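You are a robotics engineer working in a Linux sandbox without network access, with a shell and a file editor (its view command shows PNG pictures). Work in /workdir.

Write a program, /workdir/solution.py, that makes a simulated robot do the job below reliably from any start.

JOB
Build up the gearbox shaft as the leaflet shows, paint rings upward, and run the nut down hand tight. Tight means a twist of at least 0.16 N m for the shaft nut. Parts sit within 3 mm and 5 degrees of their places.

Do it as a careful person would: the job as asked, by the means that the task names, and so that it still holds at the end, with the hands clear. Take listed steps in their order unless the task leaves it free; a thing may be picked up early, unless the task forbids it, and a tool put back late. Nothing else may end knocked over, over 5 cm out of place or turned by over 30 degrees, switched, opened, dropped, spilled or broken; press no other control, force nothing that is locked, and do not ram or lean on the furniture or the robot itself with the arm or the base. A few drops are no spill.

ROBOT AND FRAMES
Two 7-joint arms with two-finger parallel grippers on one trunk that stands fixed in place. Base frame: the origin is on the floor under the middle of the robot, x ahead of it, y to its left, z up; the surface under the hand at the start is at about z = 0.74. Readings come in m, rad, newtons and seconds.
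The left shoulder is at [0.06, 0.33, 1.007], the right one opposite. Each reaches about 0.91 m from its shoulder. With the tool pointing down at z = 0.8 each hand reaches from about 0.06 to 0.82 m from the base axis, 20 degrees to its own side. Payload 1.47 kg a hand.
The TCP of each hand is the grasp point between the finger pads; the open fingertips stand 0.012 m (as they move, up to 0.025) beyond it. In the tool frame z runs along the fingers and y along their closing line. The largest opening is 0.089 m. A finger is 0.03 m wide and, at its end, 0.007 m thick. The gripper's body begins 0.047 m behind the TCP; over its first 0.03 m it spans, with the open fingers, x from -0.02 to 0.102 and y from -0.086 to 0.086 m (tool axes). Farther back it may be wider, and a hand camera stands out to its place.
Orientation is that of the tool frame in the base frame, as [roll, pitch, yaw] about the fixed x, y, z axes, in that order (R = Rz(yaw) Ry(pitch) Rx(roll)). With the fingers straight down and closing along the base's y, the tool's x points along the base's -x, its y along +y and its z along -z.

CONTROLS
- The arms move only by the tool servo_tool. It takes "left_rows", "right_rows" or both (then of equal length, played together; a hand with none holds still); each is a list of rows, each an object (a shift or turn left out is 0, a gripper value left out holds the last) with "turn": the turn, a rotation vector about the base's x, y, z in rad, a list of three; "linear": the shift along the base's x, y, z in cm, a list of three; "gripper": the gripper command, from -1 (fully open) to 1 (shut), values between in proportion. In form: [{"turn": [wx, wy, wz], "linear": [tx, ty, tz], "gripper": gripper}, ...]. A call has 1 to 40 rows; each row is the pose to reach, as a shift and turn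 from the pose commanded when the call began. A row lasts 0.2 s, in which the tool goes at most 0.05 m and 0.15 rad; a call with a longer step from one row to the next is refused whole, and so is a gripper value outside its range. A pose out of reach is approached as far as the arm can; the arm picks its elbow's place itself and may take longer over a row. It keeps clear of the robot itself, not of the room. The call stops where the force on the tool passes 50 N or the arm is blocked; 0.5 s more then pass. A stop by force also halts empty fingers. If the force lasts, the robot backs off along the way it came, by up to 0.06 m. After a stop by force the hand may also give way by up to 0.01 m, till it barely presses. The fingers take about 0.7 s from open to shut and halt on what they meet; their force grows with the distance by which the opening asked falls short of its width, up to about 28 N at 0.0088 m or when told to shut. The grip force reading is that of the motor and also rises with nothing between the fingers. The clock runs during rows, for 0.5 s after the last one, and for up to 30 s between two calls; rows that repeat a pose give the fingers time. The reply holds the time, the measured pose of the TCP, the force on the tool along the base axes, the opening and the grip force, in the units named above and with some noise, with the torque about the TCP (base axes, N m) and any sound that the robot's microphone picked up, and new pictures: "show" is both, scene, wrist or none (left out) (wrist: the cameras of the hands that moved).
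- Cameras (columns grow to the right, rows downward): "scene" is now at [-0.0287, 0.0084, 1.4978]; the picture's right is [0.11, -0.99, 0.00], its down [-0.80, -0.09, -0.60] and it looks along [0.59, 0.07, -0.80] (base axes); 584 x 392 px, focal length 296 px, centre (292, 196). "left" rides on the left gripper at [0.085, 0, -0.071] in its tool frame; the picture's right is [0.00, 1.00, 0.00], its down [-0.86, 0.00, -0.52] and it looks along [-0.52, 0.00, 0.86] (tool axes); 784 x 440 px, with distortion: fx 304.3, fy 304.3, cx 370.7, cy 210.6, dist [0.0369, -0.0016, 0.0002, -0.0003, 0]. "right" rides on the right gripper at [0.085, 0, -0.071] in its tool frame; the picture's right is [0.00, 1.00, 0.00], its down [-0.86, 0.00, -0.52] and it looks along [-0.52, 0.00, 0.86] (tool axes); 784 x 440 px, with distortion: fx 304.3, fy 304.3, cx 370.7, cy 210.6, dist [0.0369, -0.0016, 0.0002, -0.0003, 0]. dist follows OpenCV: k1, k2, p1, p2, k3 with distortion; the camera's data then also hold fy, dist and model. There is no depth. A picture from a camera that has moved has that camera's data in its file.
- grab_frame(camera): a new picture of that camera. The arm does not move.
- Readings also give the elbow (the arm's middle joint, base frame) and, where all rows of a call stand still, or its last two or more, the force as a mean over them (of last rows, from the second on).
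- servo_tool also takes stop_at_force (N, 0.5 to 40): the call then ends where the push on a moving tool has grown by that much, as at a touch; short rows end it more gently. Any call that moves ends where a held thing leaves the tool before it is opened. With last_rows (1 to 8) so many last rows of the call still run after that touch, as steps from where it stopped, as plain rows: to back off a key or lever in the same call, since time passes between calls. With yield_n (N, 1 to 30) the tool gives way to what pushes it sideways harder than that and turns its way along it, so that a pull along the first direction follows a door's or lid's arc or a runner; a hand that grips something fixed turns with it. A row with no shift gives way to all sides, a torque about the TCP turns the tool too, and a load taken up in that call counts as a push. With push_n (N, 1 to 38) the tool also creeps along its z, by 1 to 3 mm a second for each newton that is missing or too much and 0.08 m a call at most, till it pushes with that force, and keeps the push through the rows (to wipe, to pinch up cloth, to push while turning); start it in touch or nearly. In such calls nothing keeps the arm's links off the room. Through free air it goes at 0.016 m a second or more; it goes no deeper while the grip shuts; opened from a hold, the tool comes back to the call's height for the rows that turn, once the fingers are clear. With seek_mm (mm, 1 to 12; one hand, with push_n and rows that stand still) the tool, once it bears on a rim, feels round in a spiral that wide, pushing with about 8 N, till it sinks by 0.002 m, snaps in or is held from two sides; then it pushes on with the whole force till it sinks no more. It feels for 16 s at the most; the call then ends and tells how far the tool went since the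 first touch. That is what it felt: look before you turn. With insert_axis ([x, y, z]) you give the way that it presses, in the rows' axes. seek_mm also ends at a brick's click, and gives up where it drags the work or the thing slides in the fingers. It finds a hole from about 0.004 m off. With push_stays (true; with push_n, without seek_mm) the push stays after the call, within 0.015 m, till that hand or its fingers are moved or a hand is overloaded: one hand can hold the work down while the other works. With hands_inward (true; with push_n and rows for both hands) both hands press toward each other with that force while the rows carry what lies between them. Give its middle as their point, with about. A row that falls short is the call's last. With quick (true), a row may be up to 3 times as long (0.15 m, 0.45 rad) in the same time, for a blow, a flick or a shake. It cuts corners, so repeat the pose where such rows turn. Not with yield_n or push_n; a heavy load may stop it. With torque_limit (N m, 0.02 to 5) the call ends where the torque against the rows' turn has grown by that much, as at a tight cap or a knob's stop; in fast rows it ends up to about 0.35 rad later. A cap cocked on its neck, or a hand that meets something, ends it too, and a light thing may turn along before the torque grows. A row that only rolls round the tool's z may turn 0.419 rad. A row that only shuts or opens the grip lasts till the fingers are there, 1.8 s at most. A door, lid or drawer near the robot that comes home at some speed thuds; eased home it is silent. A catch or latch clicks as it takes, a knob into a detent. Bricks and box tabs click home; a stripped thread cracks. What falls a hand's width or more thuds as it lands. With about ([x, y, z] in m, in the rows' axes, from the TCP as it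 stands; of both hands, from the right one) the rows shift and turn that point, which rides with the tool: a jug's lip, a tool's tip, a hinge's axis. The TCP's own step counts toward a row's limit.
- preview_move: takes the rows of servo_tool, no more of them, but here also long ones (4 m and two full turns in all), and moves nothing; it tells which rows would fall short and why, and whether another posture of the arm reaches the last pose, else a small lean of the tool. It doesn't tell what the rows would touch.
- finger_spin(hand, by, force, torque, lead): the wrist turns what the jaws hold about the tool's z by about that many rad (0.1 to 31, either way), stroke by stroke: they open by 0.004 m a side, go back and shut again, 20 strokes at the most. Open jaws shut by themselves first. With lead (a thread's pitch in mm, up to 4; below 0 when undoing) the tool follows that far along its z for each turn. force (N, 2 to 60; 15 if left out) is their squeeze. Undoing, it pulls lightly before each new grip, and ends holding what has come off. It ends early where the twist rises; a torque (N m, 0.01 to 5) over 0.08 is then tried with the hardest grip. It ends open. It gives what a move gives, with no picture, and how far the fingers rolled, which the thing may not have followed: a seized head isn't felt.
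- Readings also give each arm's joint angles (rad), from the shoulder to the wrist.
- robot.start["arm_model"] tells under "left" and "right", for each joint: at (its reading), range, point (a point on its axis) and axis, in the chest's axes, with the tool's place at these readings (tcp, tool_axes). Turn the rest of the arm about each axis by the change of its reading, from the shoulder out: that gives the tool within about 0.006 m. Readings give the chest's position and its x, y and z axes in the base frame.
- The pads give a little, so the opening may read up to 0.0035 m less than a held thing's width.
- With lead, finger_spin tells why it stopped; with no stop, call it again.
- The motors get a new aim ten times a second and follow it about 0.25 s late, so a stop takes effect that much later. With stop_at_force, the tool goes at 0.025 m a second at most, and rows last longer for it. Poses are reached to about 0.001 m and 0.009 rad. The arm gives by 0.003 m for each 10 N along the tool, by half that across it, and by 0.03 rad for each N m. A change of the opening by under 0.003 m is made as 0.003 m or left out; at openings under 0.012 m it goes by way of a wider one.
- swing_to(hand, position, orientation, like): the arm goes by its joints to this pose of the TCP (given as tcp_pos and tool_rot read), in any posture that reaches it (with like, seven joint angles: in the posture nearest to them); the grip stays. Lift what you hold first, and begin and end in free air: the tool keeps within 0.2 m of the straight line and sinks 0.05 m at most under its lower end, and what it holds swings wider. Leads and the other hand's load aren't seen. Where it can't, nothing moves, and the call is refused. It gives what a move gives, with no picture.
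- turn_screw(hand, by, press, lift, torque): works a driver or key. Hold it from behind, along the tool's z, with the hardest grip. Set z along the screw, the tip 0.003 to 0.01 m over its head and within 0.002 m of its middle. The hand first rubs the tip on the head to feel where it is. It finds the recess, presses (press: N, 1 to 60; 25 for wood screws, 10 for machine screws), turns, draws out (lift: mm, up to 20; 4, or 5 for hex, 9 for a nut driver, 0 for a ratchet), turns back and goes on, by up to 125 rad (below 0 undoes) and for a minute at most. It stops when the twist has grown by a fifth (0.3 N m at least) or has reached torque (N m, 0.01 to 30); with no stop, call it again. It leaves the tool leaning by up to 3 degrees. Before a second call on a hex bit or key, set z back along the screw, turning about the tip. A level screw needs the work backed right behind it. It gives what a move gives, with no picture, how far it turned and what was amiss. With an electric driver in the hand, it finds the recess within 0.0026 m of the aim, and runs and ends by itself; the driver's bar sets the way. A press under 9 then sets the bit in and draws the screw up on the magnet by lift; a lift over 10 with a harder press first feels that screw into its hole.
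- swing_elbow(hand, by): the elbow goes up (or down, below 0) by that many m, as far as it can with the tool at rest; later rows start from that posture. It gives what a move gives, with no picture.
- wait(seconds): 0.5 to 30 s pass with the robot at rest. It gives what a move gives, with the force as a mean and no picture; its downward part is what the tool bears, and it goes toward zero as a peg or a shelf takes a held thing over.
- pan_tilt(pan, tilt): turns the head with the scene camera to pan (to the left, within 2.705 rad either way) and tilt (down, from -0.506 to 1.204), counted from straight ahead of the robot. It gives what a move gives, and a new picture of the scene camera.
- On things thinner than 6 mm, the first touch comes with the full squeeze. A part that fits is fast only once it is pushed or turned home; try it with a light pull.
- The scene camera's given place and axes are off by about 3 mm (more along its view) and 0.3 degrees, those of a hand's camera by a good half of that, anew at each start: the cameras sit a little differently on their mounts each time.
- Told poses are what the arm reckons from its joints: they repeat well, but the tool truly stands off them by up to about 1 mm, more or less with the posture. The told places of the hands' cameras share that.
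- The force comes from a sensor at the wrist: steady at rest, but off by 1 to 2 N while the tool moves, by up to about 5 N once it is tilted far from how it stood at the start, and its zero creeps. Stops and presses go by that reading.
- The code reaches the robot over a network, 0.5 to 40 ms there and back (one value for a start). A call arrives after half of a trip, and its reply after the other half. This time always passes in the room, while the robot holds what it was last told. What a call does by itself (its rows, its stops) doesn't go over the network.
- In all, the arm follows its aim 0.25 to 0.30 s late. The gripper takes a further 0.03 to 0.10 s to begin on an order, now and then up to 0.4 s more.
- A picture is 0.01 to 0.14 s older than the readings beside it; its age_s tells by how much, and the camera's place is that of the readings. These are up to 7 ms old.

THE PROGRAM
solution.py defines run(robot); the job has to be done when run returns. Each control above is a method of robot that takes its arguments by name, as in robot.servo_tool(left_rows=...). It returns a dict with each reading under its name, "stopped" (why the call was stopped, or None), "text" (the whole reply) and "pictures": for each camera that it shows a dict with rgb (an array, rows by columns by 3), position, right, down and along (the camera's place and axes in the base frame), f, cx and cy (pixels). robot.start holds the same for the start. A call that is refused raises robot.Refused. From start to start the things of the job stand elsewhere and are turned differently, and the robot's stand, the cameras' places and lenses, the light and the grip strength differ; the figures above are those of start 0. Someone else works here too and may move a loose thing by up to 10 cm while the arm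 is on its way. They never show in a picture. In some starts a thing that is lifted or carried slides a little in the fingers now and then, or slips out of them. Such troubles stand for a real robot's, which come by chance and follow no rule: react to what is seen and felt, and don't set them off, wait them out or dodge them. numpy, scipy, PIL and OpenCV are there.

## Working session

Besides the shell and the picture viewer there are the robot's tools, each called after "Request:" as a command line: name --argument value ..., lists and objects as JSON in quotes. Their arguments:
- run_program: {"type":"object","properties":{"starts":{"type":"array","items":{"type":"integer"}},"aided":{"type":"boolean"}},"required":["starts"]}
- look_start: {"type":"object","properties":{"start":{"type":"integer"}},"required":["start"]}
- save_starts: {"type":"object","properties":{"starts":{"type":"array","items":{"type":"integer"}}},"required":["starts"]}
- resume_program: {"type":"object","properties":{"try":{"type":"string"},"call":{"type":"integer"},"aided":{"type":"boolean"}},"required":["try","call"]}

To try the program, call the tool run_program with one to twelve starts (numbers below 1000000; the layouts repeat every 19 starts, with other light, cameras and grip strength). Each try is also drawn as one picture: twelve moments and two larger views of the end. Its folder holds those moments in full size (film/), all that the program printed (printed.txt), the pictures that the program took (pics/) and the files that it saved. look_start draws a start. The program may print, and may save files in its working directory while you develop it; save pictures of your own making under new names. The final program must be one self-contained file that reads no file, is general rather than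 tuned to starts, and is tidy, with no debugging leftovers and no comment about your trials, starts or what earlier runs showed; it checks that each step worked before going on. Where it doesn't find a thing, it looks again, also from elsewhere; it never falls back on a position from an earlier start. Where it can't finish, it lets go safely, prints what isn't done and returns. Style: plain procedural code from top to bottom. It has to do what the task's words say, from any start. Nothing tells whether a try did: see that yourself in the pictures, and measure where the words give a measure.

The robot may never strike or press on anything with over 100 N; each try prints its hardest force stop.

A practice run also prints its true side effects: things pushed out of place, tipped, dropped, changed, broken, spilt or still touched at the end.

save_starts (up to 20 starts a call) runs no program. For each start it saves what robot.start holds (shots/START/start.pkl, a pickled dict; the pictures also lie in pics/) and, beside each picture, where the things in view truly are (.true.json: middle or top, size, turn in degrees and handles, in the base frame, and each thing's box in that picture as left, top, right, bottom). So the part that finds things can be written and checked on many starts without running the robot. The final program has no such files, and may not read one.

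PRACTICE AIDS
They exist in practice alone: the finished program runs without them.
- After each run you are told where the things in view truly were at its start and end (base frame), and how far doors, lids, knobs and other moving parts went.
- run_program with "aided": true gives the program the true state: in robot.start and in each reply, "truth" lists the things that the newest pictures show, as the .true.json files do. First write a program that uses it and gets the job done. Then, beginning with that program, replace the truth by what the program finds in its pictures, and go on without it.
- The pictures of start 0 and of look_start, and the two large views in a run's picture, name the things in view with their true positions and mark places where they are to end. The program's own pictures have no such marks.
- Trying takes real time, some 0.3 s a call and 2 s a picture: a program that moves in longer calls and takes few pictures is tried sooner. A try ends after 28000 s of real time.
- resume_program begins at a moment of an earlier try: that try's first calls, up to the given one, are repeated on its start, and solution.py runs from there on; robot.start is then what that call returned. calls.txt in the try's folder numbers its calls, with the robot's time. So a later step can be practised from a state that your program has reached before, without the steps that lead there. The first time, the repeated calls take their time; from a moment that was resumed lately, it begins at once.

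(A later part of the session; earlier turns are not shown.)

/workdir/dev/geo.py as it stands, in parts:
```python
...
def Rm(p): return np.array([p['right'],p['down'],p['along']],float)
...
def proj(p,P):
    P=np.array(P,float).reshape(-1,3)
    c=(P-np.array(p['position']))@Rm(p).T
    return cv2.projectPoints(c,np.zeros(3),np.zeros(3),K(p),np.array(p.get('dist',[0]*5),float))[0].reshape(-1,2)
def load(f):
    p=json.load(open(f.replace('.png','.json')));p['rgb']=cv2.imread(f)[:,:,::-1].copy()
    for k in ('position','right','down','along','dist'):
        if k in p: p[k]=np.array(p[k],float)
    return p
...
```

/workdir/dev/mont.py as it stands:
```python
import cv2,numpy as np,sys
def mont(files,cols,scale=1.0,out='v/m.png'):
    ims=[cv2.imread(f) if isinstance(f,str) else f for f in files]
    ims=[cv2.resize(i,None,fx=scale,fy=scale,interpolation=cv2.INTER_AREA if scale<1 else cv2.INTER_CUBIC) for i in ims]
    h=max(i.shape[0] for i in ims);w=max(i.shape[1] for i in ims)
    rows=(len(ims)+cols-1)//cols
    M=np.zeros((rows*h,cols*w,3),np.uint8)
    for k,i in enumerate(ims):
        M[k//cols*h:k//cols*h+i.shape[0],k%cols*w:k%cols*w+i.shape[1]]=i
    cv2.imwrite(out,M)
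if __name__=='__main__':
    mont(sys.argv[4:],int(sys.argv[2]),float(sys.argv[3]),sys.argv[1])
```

View /workdir/v/m.png

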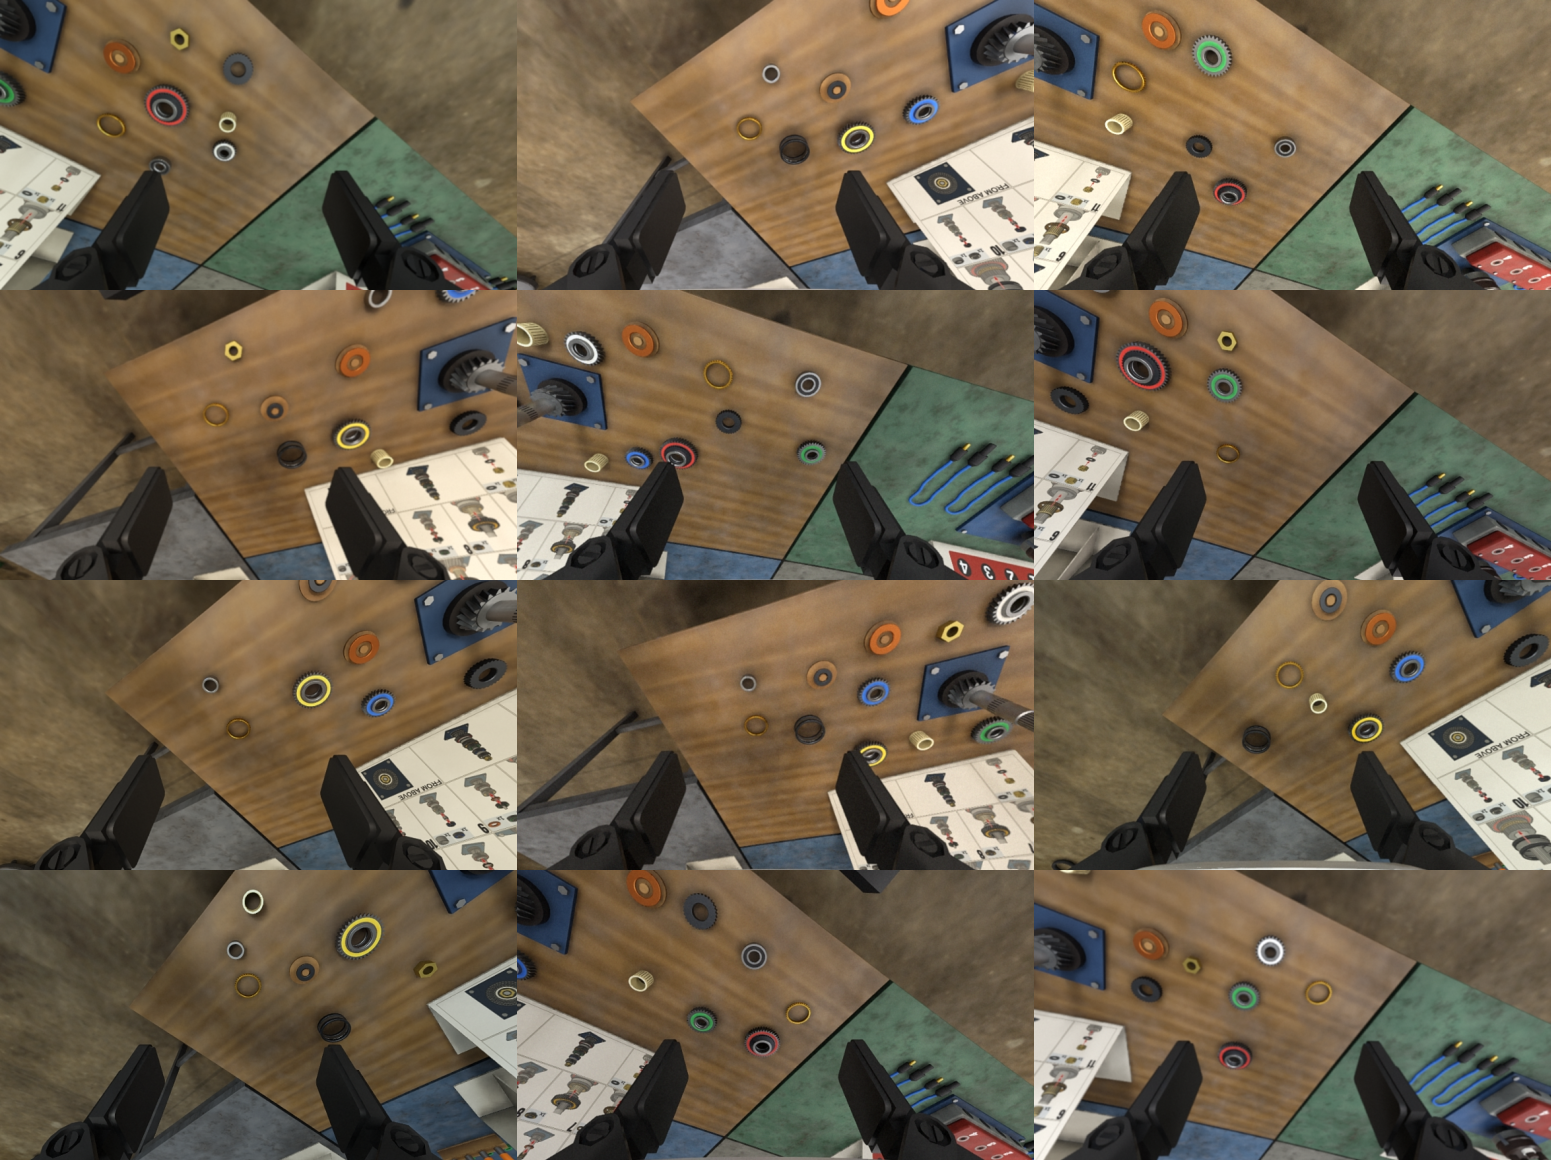

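```bash
cd /workdir && cat > dev/show3.py <<'E'
import pickle,sys,numpy as np
sys.path.insert(0,'dev')
from mont import mont
from geo import *
C=pickle.load(open('runs/005_start0/close.pkl','rb'))
ims=[]
seen=set()
for t,p in C:
    if t['name'] in seen: continue
    seen.add(t['name'])
    c=np.array(t['centre']);uv=proj(p,c)[0]
    print(t['name'],np.round(p['position']-c,3),uv.round())
    im=cv2.getRectSubPix(p['rgb'][:,:,::-1].copy(),(200,200),tuple(map(float,uv)))
    ims.append(im)
mont(ims,5,1.6,'v/m.png')
print(len(C))
E
python3 dev/show3.py
```

```text
thrust washer [-0.034  0.     0.116] [371. 129.]
needle bearing [-0.035  0.001  0.114] [368. 133.]
red-ringed gear [-0.034  0.     0.116] [370. 132.]
synchro hub [-0.124  0.109  0.34 ] [402. 180.]
brass synchro ring [-0.035 -0.     0.125] [370. 126.]
green-ringed gear [-0.034  0.     0.12 ] [370. 127.]
ball bearing [-0.035  0.001  0.122] [371. 128.]
white-ringed gear [-0.035  0.002  0.121] [367. 129.]
nut [-0.034  0.002  0.124] [367. 126.]
shift sleeve [-0.066  0.     0.139] [370. 180.]
yellow-ringed gear [-0.053 -0.     0.137] [371. 154.]
spacer tube [-0.037  0.001  0.123] [368. 132.]
blue-ringed gear [-0.037  0.001  0.123] [368. 131.]
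dark lock washer [-0.036  0.001  0.117] [370. 135.]
17
```

View /workdir/v/m.png

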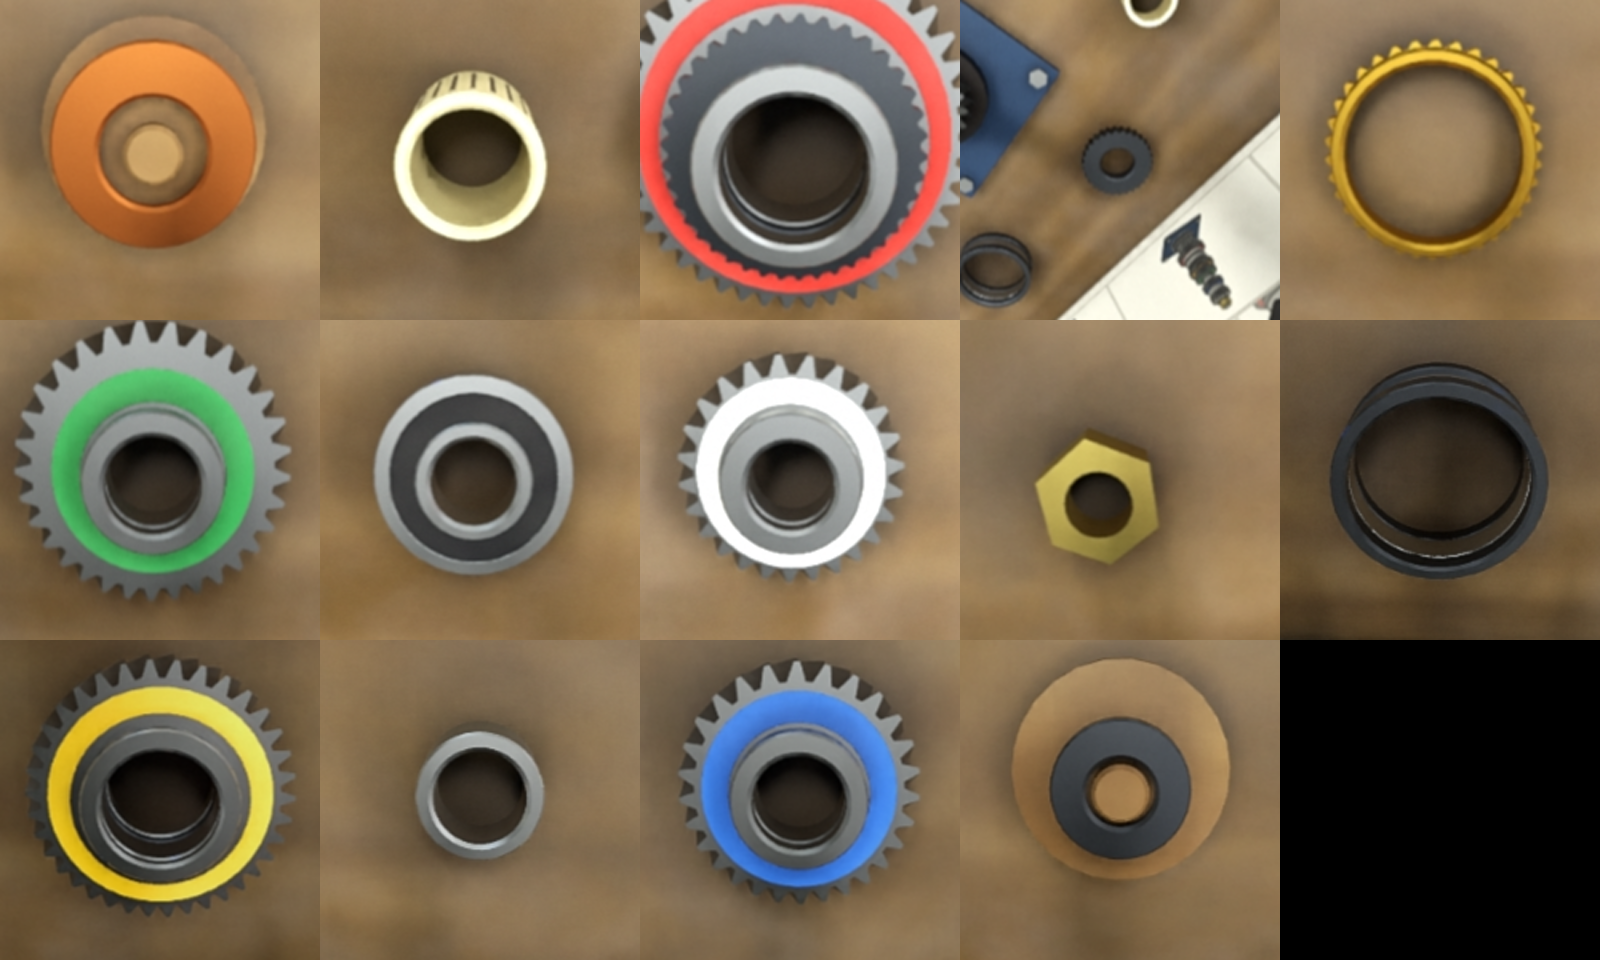

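```bash
cd /workdir && cat > dev/show4.py <<'E'
import pickle,sys,numpy as np
sys.path.insert(0,'dev')
from mont import mont
from geo import *
ims=[];seen=set()
for s in (1,2,3,4,5,7,8,10,12,14,15,17):
  D=pickle.load(open(f'runs/009_start{s}/data.pkl','rb'))
  for t,p in D['hover']:
    if t['name'] in seen: continue
    seen.add(t['name'])
    c=np.array(t['centre']);uv=proj(p,c)[0]
    print(s,t['name'],np.round(p['position']-c,3),uv.round())
    im=cv2.getRectSubPix(p['rgb'][:,:,::-1].copy(),(220,150),tuple(map(float,uv)))
    ims.append((255*(im/255.)**.7).astype(np.uint8))
mont(ims,4,1.8,'v/m.png')
import json,glob
print(sorted({t['foot_top_z'][0] for f in glob.glob('shots/*/pics/*scene*.true.json') for t in (lambda j: j if isinstance(j,list) else j['things'])(json.load(open(f))) if 'foot_top_z' in t}))
E
python3 dev/show4.py
```

```text
1 thrust washer [-0.109 -0.027  0.076] [370. 113.]
1 synchro hub [-0.093 -0.064  0.072] [369. 120.]
1 blue-ringed gear [-0.115  0.011  0.068] [370. 130.]
1 dark lock washer [-0.114  0.018  0.076] [370. 114.]
2 red-ringed gear [-0.109 -0.025  0.063] [369. 136.]
2 shift sleeve [-0.097  0.062  0.066] [370. 135.]
8 needle bearing [-0.112 -0.015  0.063] [370. 137.]
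8 white-ringed gear [-0.109 -0.026  0.069] [371. 126.]
8 brass synchro ring [-0.083  0.079  0.074] [370. 119.]
[0.74, 0.752]
```

View /workdir/v/m.png

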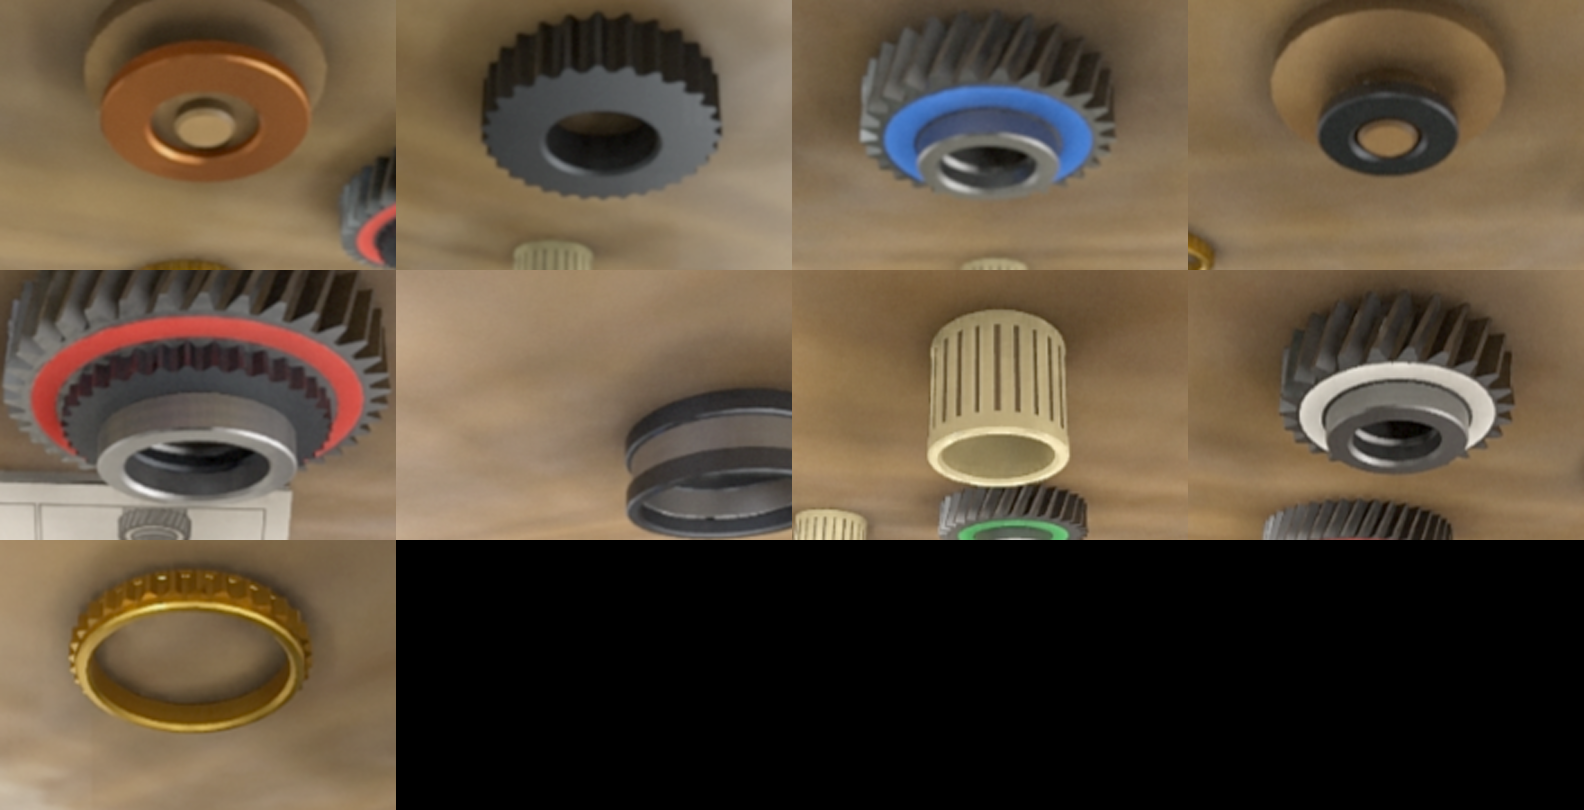

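```bash
cd /workdir && cat > dev/rz.py <<'E'
# edge energy in (r,z) space per kind, summed over views, to measure the rims
import pickle,sys,numpy as np,cv2
sys.path.insert(0,'dev')
from mont import mont
from geo import *
from collections import defaultdict
obs=defaultdict(list)
for t,p in pickle.load(open('runs/005_start0/close.pkl','rb')): obs[t['name']].append((t,p))
for s in (1,2,3,4,5,7,8,10,12,14,15,17):
  D=pickle.load(open(f'runs/009_start{s}/data.pkl','rb'))
  for t,p in D['hover']+D['look']: obs[t['name']].append((t,p))
for n,L in obs.items():
    t,p=L[0] if n!='synchro hub' else L[-1]
    top=t.get('foot_top_z',[.74,.754])[1]
    print(n,len(L),t['size'] if 'size' in t else '',top)
import json
print(json.load(open('shots/3/pics/'+[f for f in __import__('os').listdir('shots/3/pics') if 'scene' in f and 'true' in f][0]))[:2])
E
python3 dev/rz.py; ls v; cat runs/007_start0/printed.txt | tail -5 | cut -c1-300
```

```text
thrust washer 14 [0.048, 0.048, 0.004] 0.756
needle bearing 14 [0.032, 0.032, 0.028] 0.768
red-ringed gear 12 [0.083, 0.083, 0.028] 0.768
synchro hub 12 [0.053, 0.053, 0.012] 0.752
brass synchro ring 13 [0.054, 0.054, 0.008] 0.748
green-ringed gear 4 [0.064, 0.064, 0.019] 0.759
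ball bearing 6 [0.047, 0.047, 0.014] 0.754
white-ringed gear 10 [0.053, 0.053, 0.019] 0.759
nut 1  0.754
shift sleeve 15 [0.064, 0.064, 0.024] 0.764
yellow-ringed gear 6 [0.073, 0.073, 0.028] 0.768
spacer tube 5 [0.031, 0.031, 0.016] 0.756
blue-ringed gear 14 [0.058, 0.058, 0.019] 0.759
dark lock washer 8 [0.034, 0.034, 0.004] 0.756
a.png
b.png
m.png
mid 80.5 [530.4  48.8 857.6] e [ 0.1  -0.4  -0.31] [-1.17  1.    0.51] F [-2.3, 1.2, -0.6] T [-0.1, -0.27, -0.11] w 0.0467 
   truth [0.535, 0.05, 0.832] 0 [0.83, 0.834]
seat 83.8 [530.9  48.6 813.9] e [ 0.6 -0.6  0. ] [-1.17  1.    2.51] F [-2.2, 1.0, 0.0] T [-0.11, -0.27, -0.1] w 0.0467 stopped in row 12 
   truth [0.535, 0.05, 0.788] 0 [0.786, 0.79]
[ 0.   -0.    0.05]Traceback (most recent call last):
  File "/workdir/dev/rz.py", line 17, in <module>
    print(json.load(open('shots/3/pics/'+[f for f in __import__('os').listdir('shots/3/pics') if 'scene' in f and 'true' in f][0]))[:2])
          ~~~~~~~~~~~~~~~~~~~~~~~~~~~~~~~~~~~~~~~~~~~~~~~~~~~~~~~~~~~~~~~~~~~~~~~~~~~~~~~~~~~~~~~~~~~~~~~~~~~~~~~~~~~~~~~~~~~~~~~~~^^^^
KeyError: slice(None, 2, None)
```

```bash
cd /workdir && cat > dev/rz.py <<'E'
# edge energy in (r,z) space per kind, summed over views, to measure the rims
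import pickle,sys,numpy as np,cv2
sys.path.insert(0,'dev')
from mont import mont
from geo import *
from scipy import ndimage
from collections import defaultdict
obs=defaultdict(list)
for t,p in pickle.load(open('runs/005_start0/close.pkl','rb')): obs[t['name']].append((t,p))
for s in (1,2,3,4,5,7,8,10,12,14,15,17):
  D=pickle.load(open(f'runs/009_start{s}/data.pkl','rb'))
  for t,p in D['hover']+D['look']: obs[t['name']].append((t,p))
  for t in D['truth']:
      for p in D['survey']:
          uv=proj(p,t['centre'])[0];d=np.array(t['centre'])-p['position']
          if 60<uv[0]<720 and 60<uv[1]<200 and np.linalg.norm(d)<.45 and np.hypot(*d[:2])>.4*abs(d[2]) and len(obs[t['name']])<22: obs[t['name']].append((t,p))
def pj(p,P):
    c=(P-p['position'])@Rm(p).T;n=c[...,:2]/c[...,2:];r2=(n**2).sum(-1,keepdims=True);k=p['dist']
    return (n*(1+k[0]*r2+k[1]*r2**2)*p['f']+[p['cx'],p['cy']]).astype(np.float32)
def samp(p,im,P):
    uv=pj(p,P);sh=uv.shape[:-1];uv=uv.reshape(-1,sh[-1],2)
    return cv2.remap(im,uv[...,0],uv[...,1],cv2.INTER_LINEAR).reshape(sh+(3,))
A=np.linspace(0,2*np.pi,48,endpoint=False);N=np.c_[np.cos(A),np.sin(A),0*A]
def en(p,im,C,r,e=.0003):
    g=np.linalg.norm(samp(p,im,C[...,None,:]+(r[...,None,None]+e)*N)-samp(p,im,C[...,None,:]+(r[...,None,None]-e)*N),axis=-1)
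    return np.sqrt(g).mean(-1)
top={'thrust washer':[24,13.5],'needle bearing':[16,13],'red-ringed gear':[22,17],'synchro hub':[13.3],'brass synchro ring':[22.3],'green-ringed gear':[16,11.8],'ball bearing':[23.5,19.5,13.5],'white-ringed gear':[16,10.8],'nut':[8],'shift sleeve':[32,27],'yellow-ringed gear':[21,17],'spacer tube':[15.5,11.8],'blue-ringed gear':[16,11.8],'dark lock washer':[17,9]}
ims=[]
for n,L in obs.items():
    acc=0
    for t,p in L:
        z=t.get('foot_top_z',[.74,.754])[1];im=np.sqrt(p['rgb'].astype(np.float32))
        c=np.r_[t['centre'][:2],z]
        for st in (.0005,.0001):
            g=np.arange(-8,9)*st;C=c+np.stack(np.meshgrid(g,g,[0]),-1).reshape(-1,3)
            s=sum(en(p,im,C,np.full(len(C),r*.001),.0006) for r in top[n]);c=C[s.argmax()]
        Z,R=np.meshgrid(np.arange(32,-2,-.25),np.arange(4,44,.125),indexing='ij')
        C=np.stack([c[0]+0*Z,c[1]+0*Z,.74+Z*.001],-1)
        acc=acc+np.stack([en(p,im,C[i],R[i]*.001) for i in range(len(C))])
    acc/=len(L)
    pk=(acc==ndimage.maximum_filter(acc,(25,9)))&(acc>.55*acc.max())
    print(n,sorted([(float(R[i,j]),float(Z[i,j]),round(float(acc[i,j]),2)) for i,j in zip(*np.where(pk))],key=lambda x:-x[2])[:7])
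    v=cv2.applyColorMap(cv2.resize((255*(acc/acc.max())**2).astype(np.uint8),None,fx=1,fy=2),cv2.COLORMAP_INFERNO);cv2.putText(v,n,(100,14),0,.5,(255,255,255));ims.append(v)
mont(ims,5,1,'v/m.png')
E
time python3 dev/rz.py
```

```text
thrust washer [(6.5, 16.0, 1.24), (13.125, 15.75, 1.17), (23.75, 15.75, 1.05), (9.25, 25.75, 0.84), (10.375, 23.25, 0.84), (27.625, 5.5, 0.78)]
needle bearing [(12.625, 27.75, 1.91), (16.0, 28.0, 1.71), (13.875, 32.0, 1.46), (16.0, 20.25, 1.1), (15.25, 22.0, 1.09)]
red-ringed gear [(16.125, 27.25, 1.68), (21.75, 27.5, 1.47), (15.125, 19.5, 1.17), (29.875, 18.0, 1.17), (36.375, 15.0, 1.08), (32.0, 23.25, 0.94), (20.0, 18.5, 0.94)]
synchro hub [(13.0, 12.0, 1.22), (26.0, 12.75, 0.9), (11.75, 6.25, 0.84)]
brass synchro ring [(22.25, 8.0, 1.58), (25.375, 8.25, 1.13)]
green-ringed gear [(11.125, 19.5, 1.56), (16.0, 19.25, 1.05), (13.375, 13.75, 0.95), (17.375, 16.5, 0.94), (14.5, 11.25, 0.93), (23.75, 14.5, 0.92)]
ball bearing [(10.25, 13.0, 1.81), (19.625, 14.25, 1.75), (13.75, 13.75, 1.7), (23.25, 14.0, 1.42), (12.0, 18.25, 1.35), (22.0, 9.0, 1.14), (15.625, 23.5, 1.04)]
white-ringed gear [(10.25, 18.25, 1.69), (22.625, 13.5, 1.68), (17.5, 15.5, 1.49), (19.125, 21.5, 1.05), (12.625, 27.25, 1.04), (26.625, 4.75, 1.01), (14.0, 31.75, 0.97)]
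nut [(8.125, 14.5, 2.48), (6.5, 7.25, 1.49)]
shift sleeve [(27.125, 23.75, 1.15), (31.875, 24.0, 1.06), (27.5, 18.75, 1.04), (30.875, 16.75, 0.91), (27.25, 6.75, 0.91), (30.625, -0.5, 0.91), (32.125, 7.25, 0.87)]
yellow-ringed gear [(24.75, 23.25, 1.34), (31.25, 23.25, 1.33), (16.875, 28.0, 1.25), (22.625, 27.25, 1.06), (13.75, 14.0, 1.04), (26.5, 31.75, 1.03), (29.5, 14.25, 0.93)]
spacer tube [(11.125, 16.5, 1.88), (15.375, 16.25, 1.33), (13.0, 11.75, 1.2), (13.875, 10.0, 1.2)]
blue-ringed gear [(11.375, 18.5, 1.47), (24.125, 13.5, 1.1), (16.25, 19.25, 1.08), (17.5, 14.75, 1.0), (14.125, 10.0, 0.96), (15.375, 11.25, 0.94), (14.375, 6.0, 0.91)]
dark lock washer [(6.875, 16.5, 1.54), (17.0, 16.5, 1.2), (27.625, 6.75, 0.91)]
real	1m16.560s
user	1m15.707s
sys	0m0.293s
```

```bash
cd /workdir && cat > dev/col.py <<'E'
import pickle,sys,numpy as np,cv2
sys.path.insert(0,'dev')
from mont import mont
from geo import *
from collections import defaultdict
exec(open('dev/rz.py').read().split('def pj')[1].join(['def pj','']).split('top={')[0])
RIMS={'thrust washer':[(13.1,16),(23.9,16),(6.5,16)],'needle bearing':[(12.7,28),(16,28)],'red-ringed gear':[(16.2,27.5),(21.8,28),(36.4,15)],'synchro hub':[(13,12),(26,12)],'brass synchro ring':[(22.25,8),(25.3,8)],'green-ringed gear':[(11.2,19),(16,19),(23.9,14)],'ball bearing':[(10.25,13.5),(13.75,14),(19.6,14),(23.3,14)],'white-ringed gear':[(10.25,18.5),(22.6,14)],'nut':[(8.1,14)],'shaft nut':[(8.1,14)],'shift sleeve':[(27.1,24),(31.9,24)],'yellow-ringed gear':[(16.9,28),(31.25,23)],'spacer tube':[(11.2,16),(15.4,16)],'blue-ringed gear':[(11.3,19),(24.1,14)],'dark lock washer':[(6.7,16),(17,16)]}
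B={'thrust washer':[('copper',16,21,16),('rest',0,4,16)],'needle bearing':[('cream',14,14.8,28)],'red-ringed gear':[('red',33,35,15),('dark',25,27,20),('steel',18.5,20.5,28)],'synchro hub':[('dark',16,23,12)],'brass synchro ring':[('brass',23.3,24.5,8)],'green-ringed gear':[('green',20,22,14),('steel',13,15,19)],'ball bearing':[('seal',15.5,18,14),('steel',21,22,14)],'white-ringed gear':[('white',19.5,21,14)],'nut':[('nut',10,12,14)],'shaft nut':[('nut',10,12,14)],'shift sleeve':[('dark',29,30.5,24)],'yellow-ringed gear':[('yellow',27,29.5,23)],'spacer tube':[('steel',13,14.3,16)],'blue-ringed gear':[('blue',20,22,14)],'dark lock washer':[('dark',11,15,16),('rest',0,4,16)]}
obs=[]
NUT={}
for s in (1,2,3,4,5,7,8,10,12,14,15,17):
  D=pickle.load(open(f'runs/009_start{s}/data.pkl','rb'))
  obs+=[(s,t,p) for t,p in D['look']]
  for t in D['truth']:
      for p in D['survey']:
          uv=proj(p,t['centre'])[0];d=np.array(t['centre'])-p['position']
          if 60<uv[0]<720 and 50<uv[1]<220 and np.linalg.norm(d)<.5: obs.append((s,t,p))
obs+=[(0,t,p) for t,p in pickle.load(open('runs/005_start0/close.pkl','rb'))]
out=defaultdict(list);fits=[]
for s,t,p in obs:
    n=t['name'];im=np.sqrt(p['rgb'].astype(np.float32));c=np.r_[t['centre'][:2],.74]
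    e=max(.0006,np.linalg.norm(c-p['position'])/304*.8)
    for st in (.0008,.0002):
        g=np.arange(-5,6)*st;C=c+np.stack(np.meshgrid(g,g,[0]),-1).reshape(-1,3)
        sc=sum(en(p,im,C+[0,0,z*.001],np.full(len(C),r*.001),e) for r,z in RIMS[n]);c=C[sc.argmax()]
    if sc.max()/len(RIMS[n])<1: continue
    rgb=p['rgb'].astype(np.float32)
    R=t['size'][0]*500 if 'size' in t else 16
    wood=np.median(samp(p,rgb,c+(R+np.array([10,14,18]))[:,None,None]*.001*N).reshape(-1,3),0)
    for m,a,b,z in B[n]+[('wood',R+8,R+18,0)]:
        v=samp(p,rgb,c+[0,0,z*.001]+np.linspace(a,b,3)[:,None,None]*.001*N)
        for q in range(4): out[m].append(np.r_[np.median(v[:,q*12:q*12+12].reshape(-1,3),0),wood,s])
pickle.dump(out,open('v/col.pkl','wb'))
E
time python3 dev/col.py; cat > dev/col2.py <<'E'
import pickle,numpy as np,cv2,sys
sys.path.insert(0,'dev')
from mont import mont
out=pickle.load(open('v/col.pkl','rb'))
cols=dict(copper=(0,100,255),rest=(120,160,200),cream=(150,255,255),red=(0,0,255),dark=(255,0,255),steel=(200,200,200),brass=(0,170,220),green=(0,255,0),seal=(120,0,120),white=(255,255,0),nut=(0,255,150),yellow=(0,255,255),blue=(255,80,0),wood=(40,70,110))
ims=[np.zeros((600,700,3),np.uint8) for _ in range(4)]
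for m in sorted(out,key=lambda m:-len(out[m])):
    a=np.array(out[m]);L=np.log(a[:,:3]+8);W=np.log(a[:,3:6]+8)
    f=np.c_[L[:,0]-L[:,1],L[:,1]-L[:,2],L[:,1]];w=np.c_[W[:,0]-W[:,1],W[:,1]-W[:,2],W[:,1]]
    print(f'{m:7s}',len(a),f.mean(0).round(2),f.std(0).round(2),'rel',(f-w).mean(0).round(2),(f-w).std(0).round(2))
    for x,y in zip(f,f-w+[.3,.4,4.7]):
        for k,z in enumerate((x,y)):
            cv2.circle(ims[k],(int(250+z[1]*300),int(350-z[0]*250)),1,cols[m],-1)
            cv2.circle(ims[2+k],(int(250+z[1]*300),int(600-(z[2]-3)*200)),1,cols[m],-1)
mont(ims,2,1,'v/m.png')
E
python3 dev/col2.py
```

```text
wood    1992 [0.22 0.33 4.62] [0.04 0.07 0.17] rel [-0.   -0.   -0.01] [0.03 0.05 0.1 ]
dark    524 [ 0.01 -0.01  4.2 ] [0.05 0.04 0.28] rel [-0.22 -0.34 -0.4 ] [0.05 0.05 0.22]
steel   492 [0.01 0.04 4.97] [0.04 0.03 0.28] rel [-0.21 -0.28  0.33] [0.04 0.05 0.21]
rest    384 [0.28 0.44 4.9 ] [0.03 0.04 0.12] rel [0.04 0.09 0.25] [0.02 0.02 0.06]
copper  264 [0.57 0.75 4.58] [0.06 0.06 0.24] rel [ 0.34  0.4  -0.08] [0.05 0.04 0.18]
cream   260 [0.03 0.18 5.48] [0.02 0.05 0.08] rel [-0.2  -0.18  0.85] [0.03 0.06 0.09]
brass   188 [0.26 0.86 4.85] [0.06 0.18 0.28] rel [0.04 0.53 0.15] [0.05 0.16 0.23]
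blue    148 [-0.51 -0.53  4.77] [0.13 0.1  0.14] rel [-0.73 -0.86  0.18] [0.14 0.11 0.07]
red     140 [0.92 0.11 4.44] [0.19 0.04 0.19] rel [ 0.7  -0.2  -0.21] [0.18 0.06 0.13]
yellow  128 [0.12 1.05 5.39] [0.07 0.28 0.16] rel [-0.1   0.74  0.87] [0.06 0.27 0.14]
white   124 [0.   0.02 5.52] [0.01 0.02 0.06] rel [-0.22 -0.29  0.78] [0.03 0.04 0.08]
seal    120 [0.04 0.03 4.08] [0.03 0.04 0.17] rel [-0.18 -0.27 -0.57] [0.02 0.05 0.09]
green   112 [-0.72  0.56  5.14] [0.12 0.09 0.1 ] rel [-0.94  0.23  0.48] [0.13 0.08 0.06]
nut     4 [0.1  0.66 5.09] [0.01 0.02 0.15] rel [-0.06  0.38  0.27] [0.01 0.02 0.15]
real	0m2.395s
user	0m2.371s
sys	0m0.116s
```

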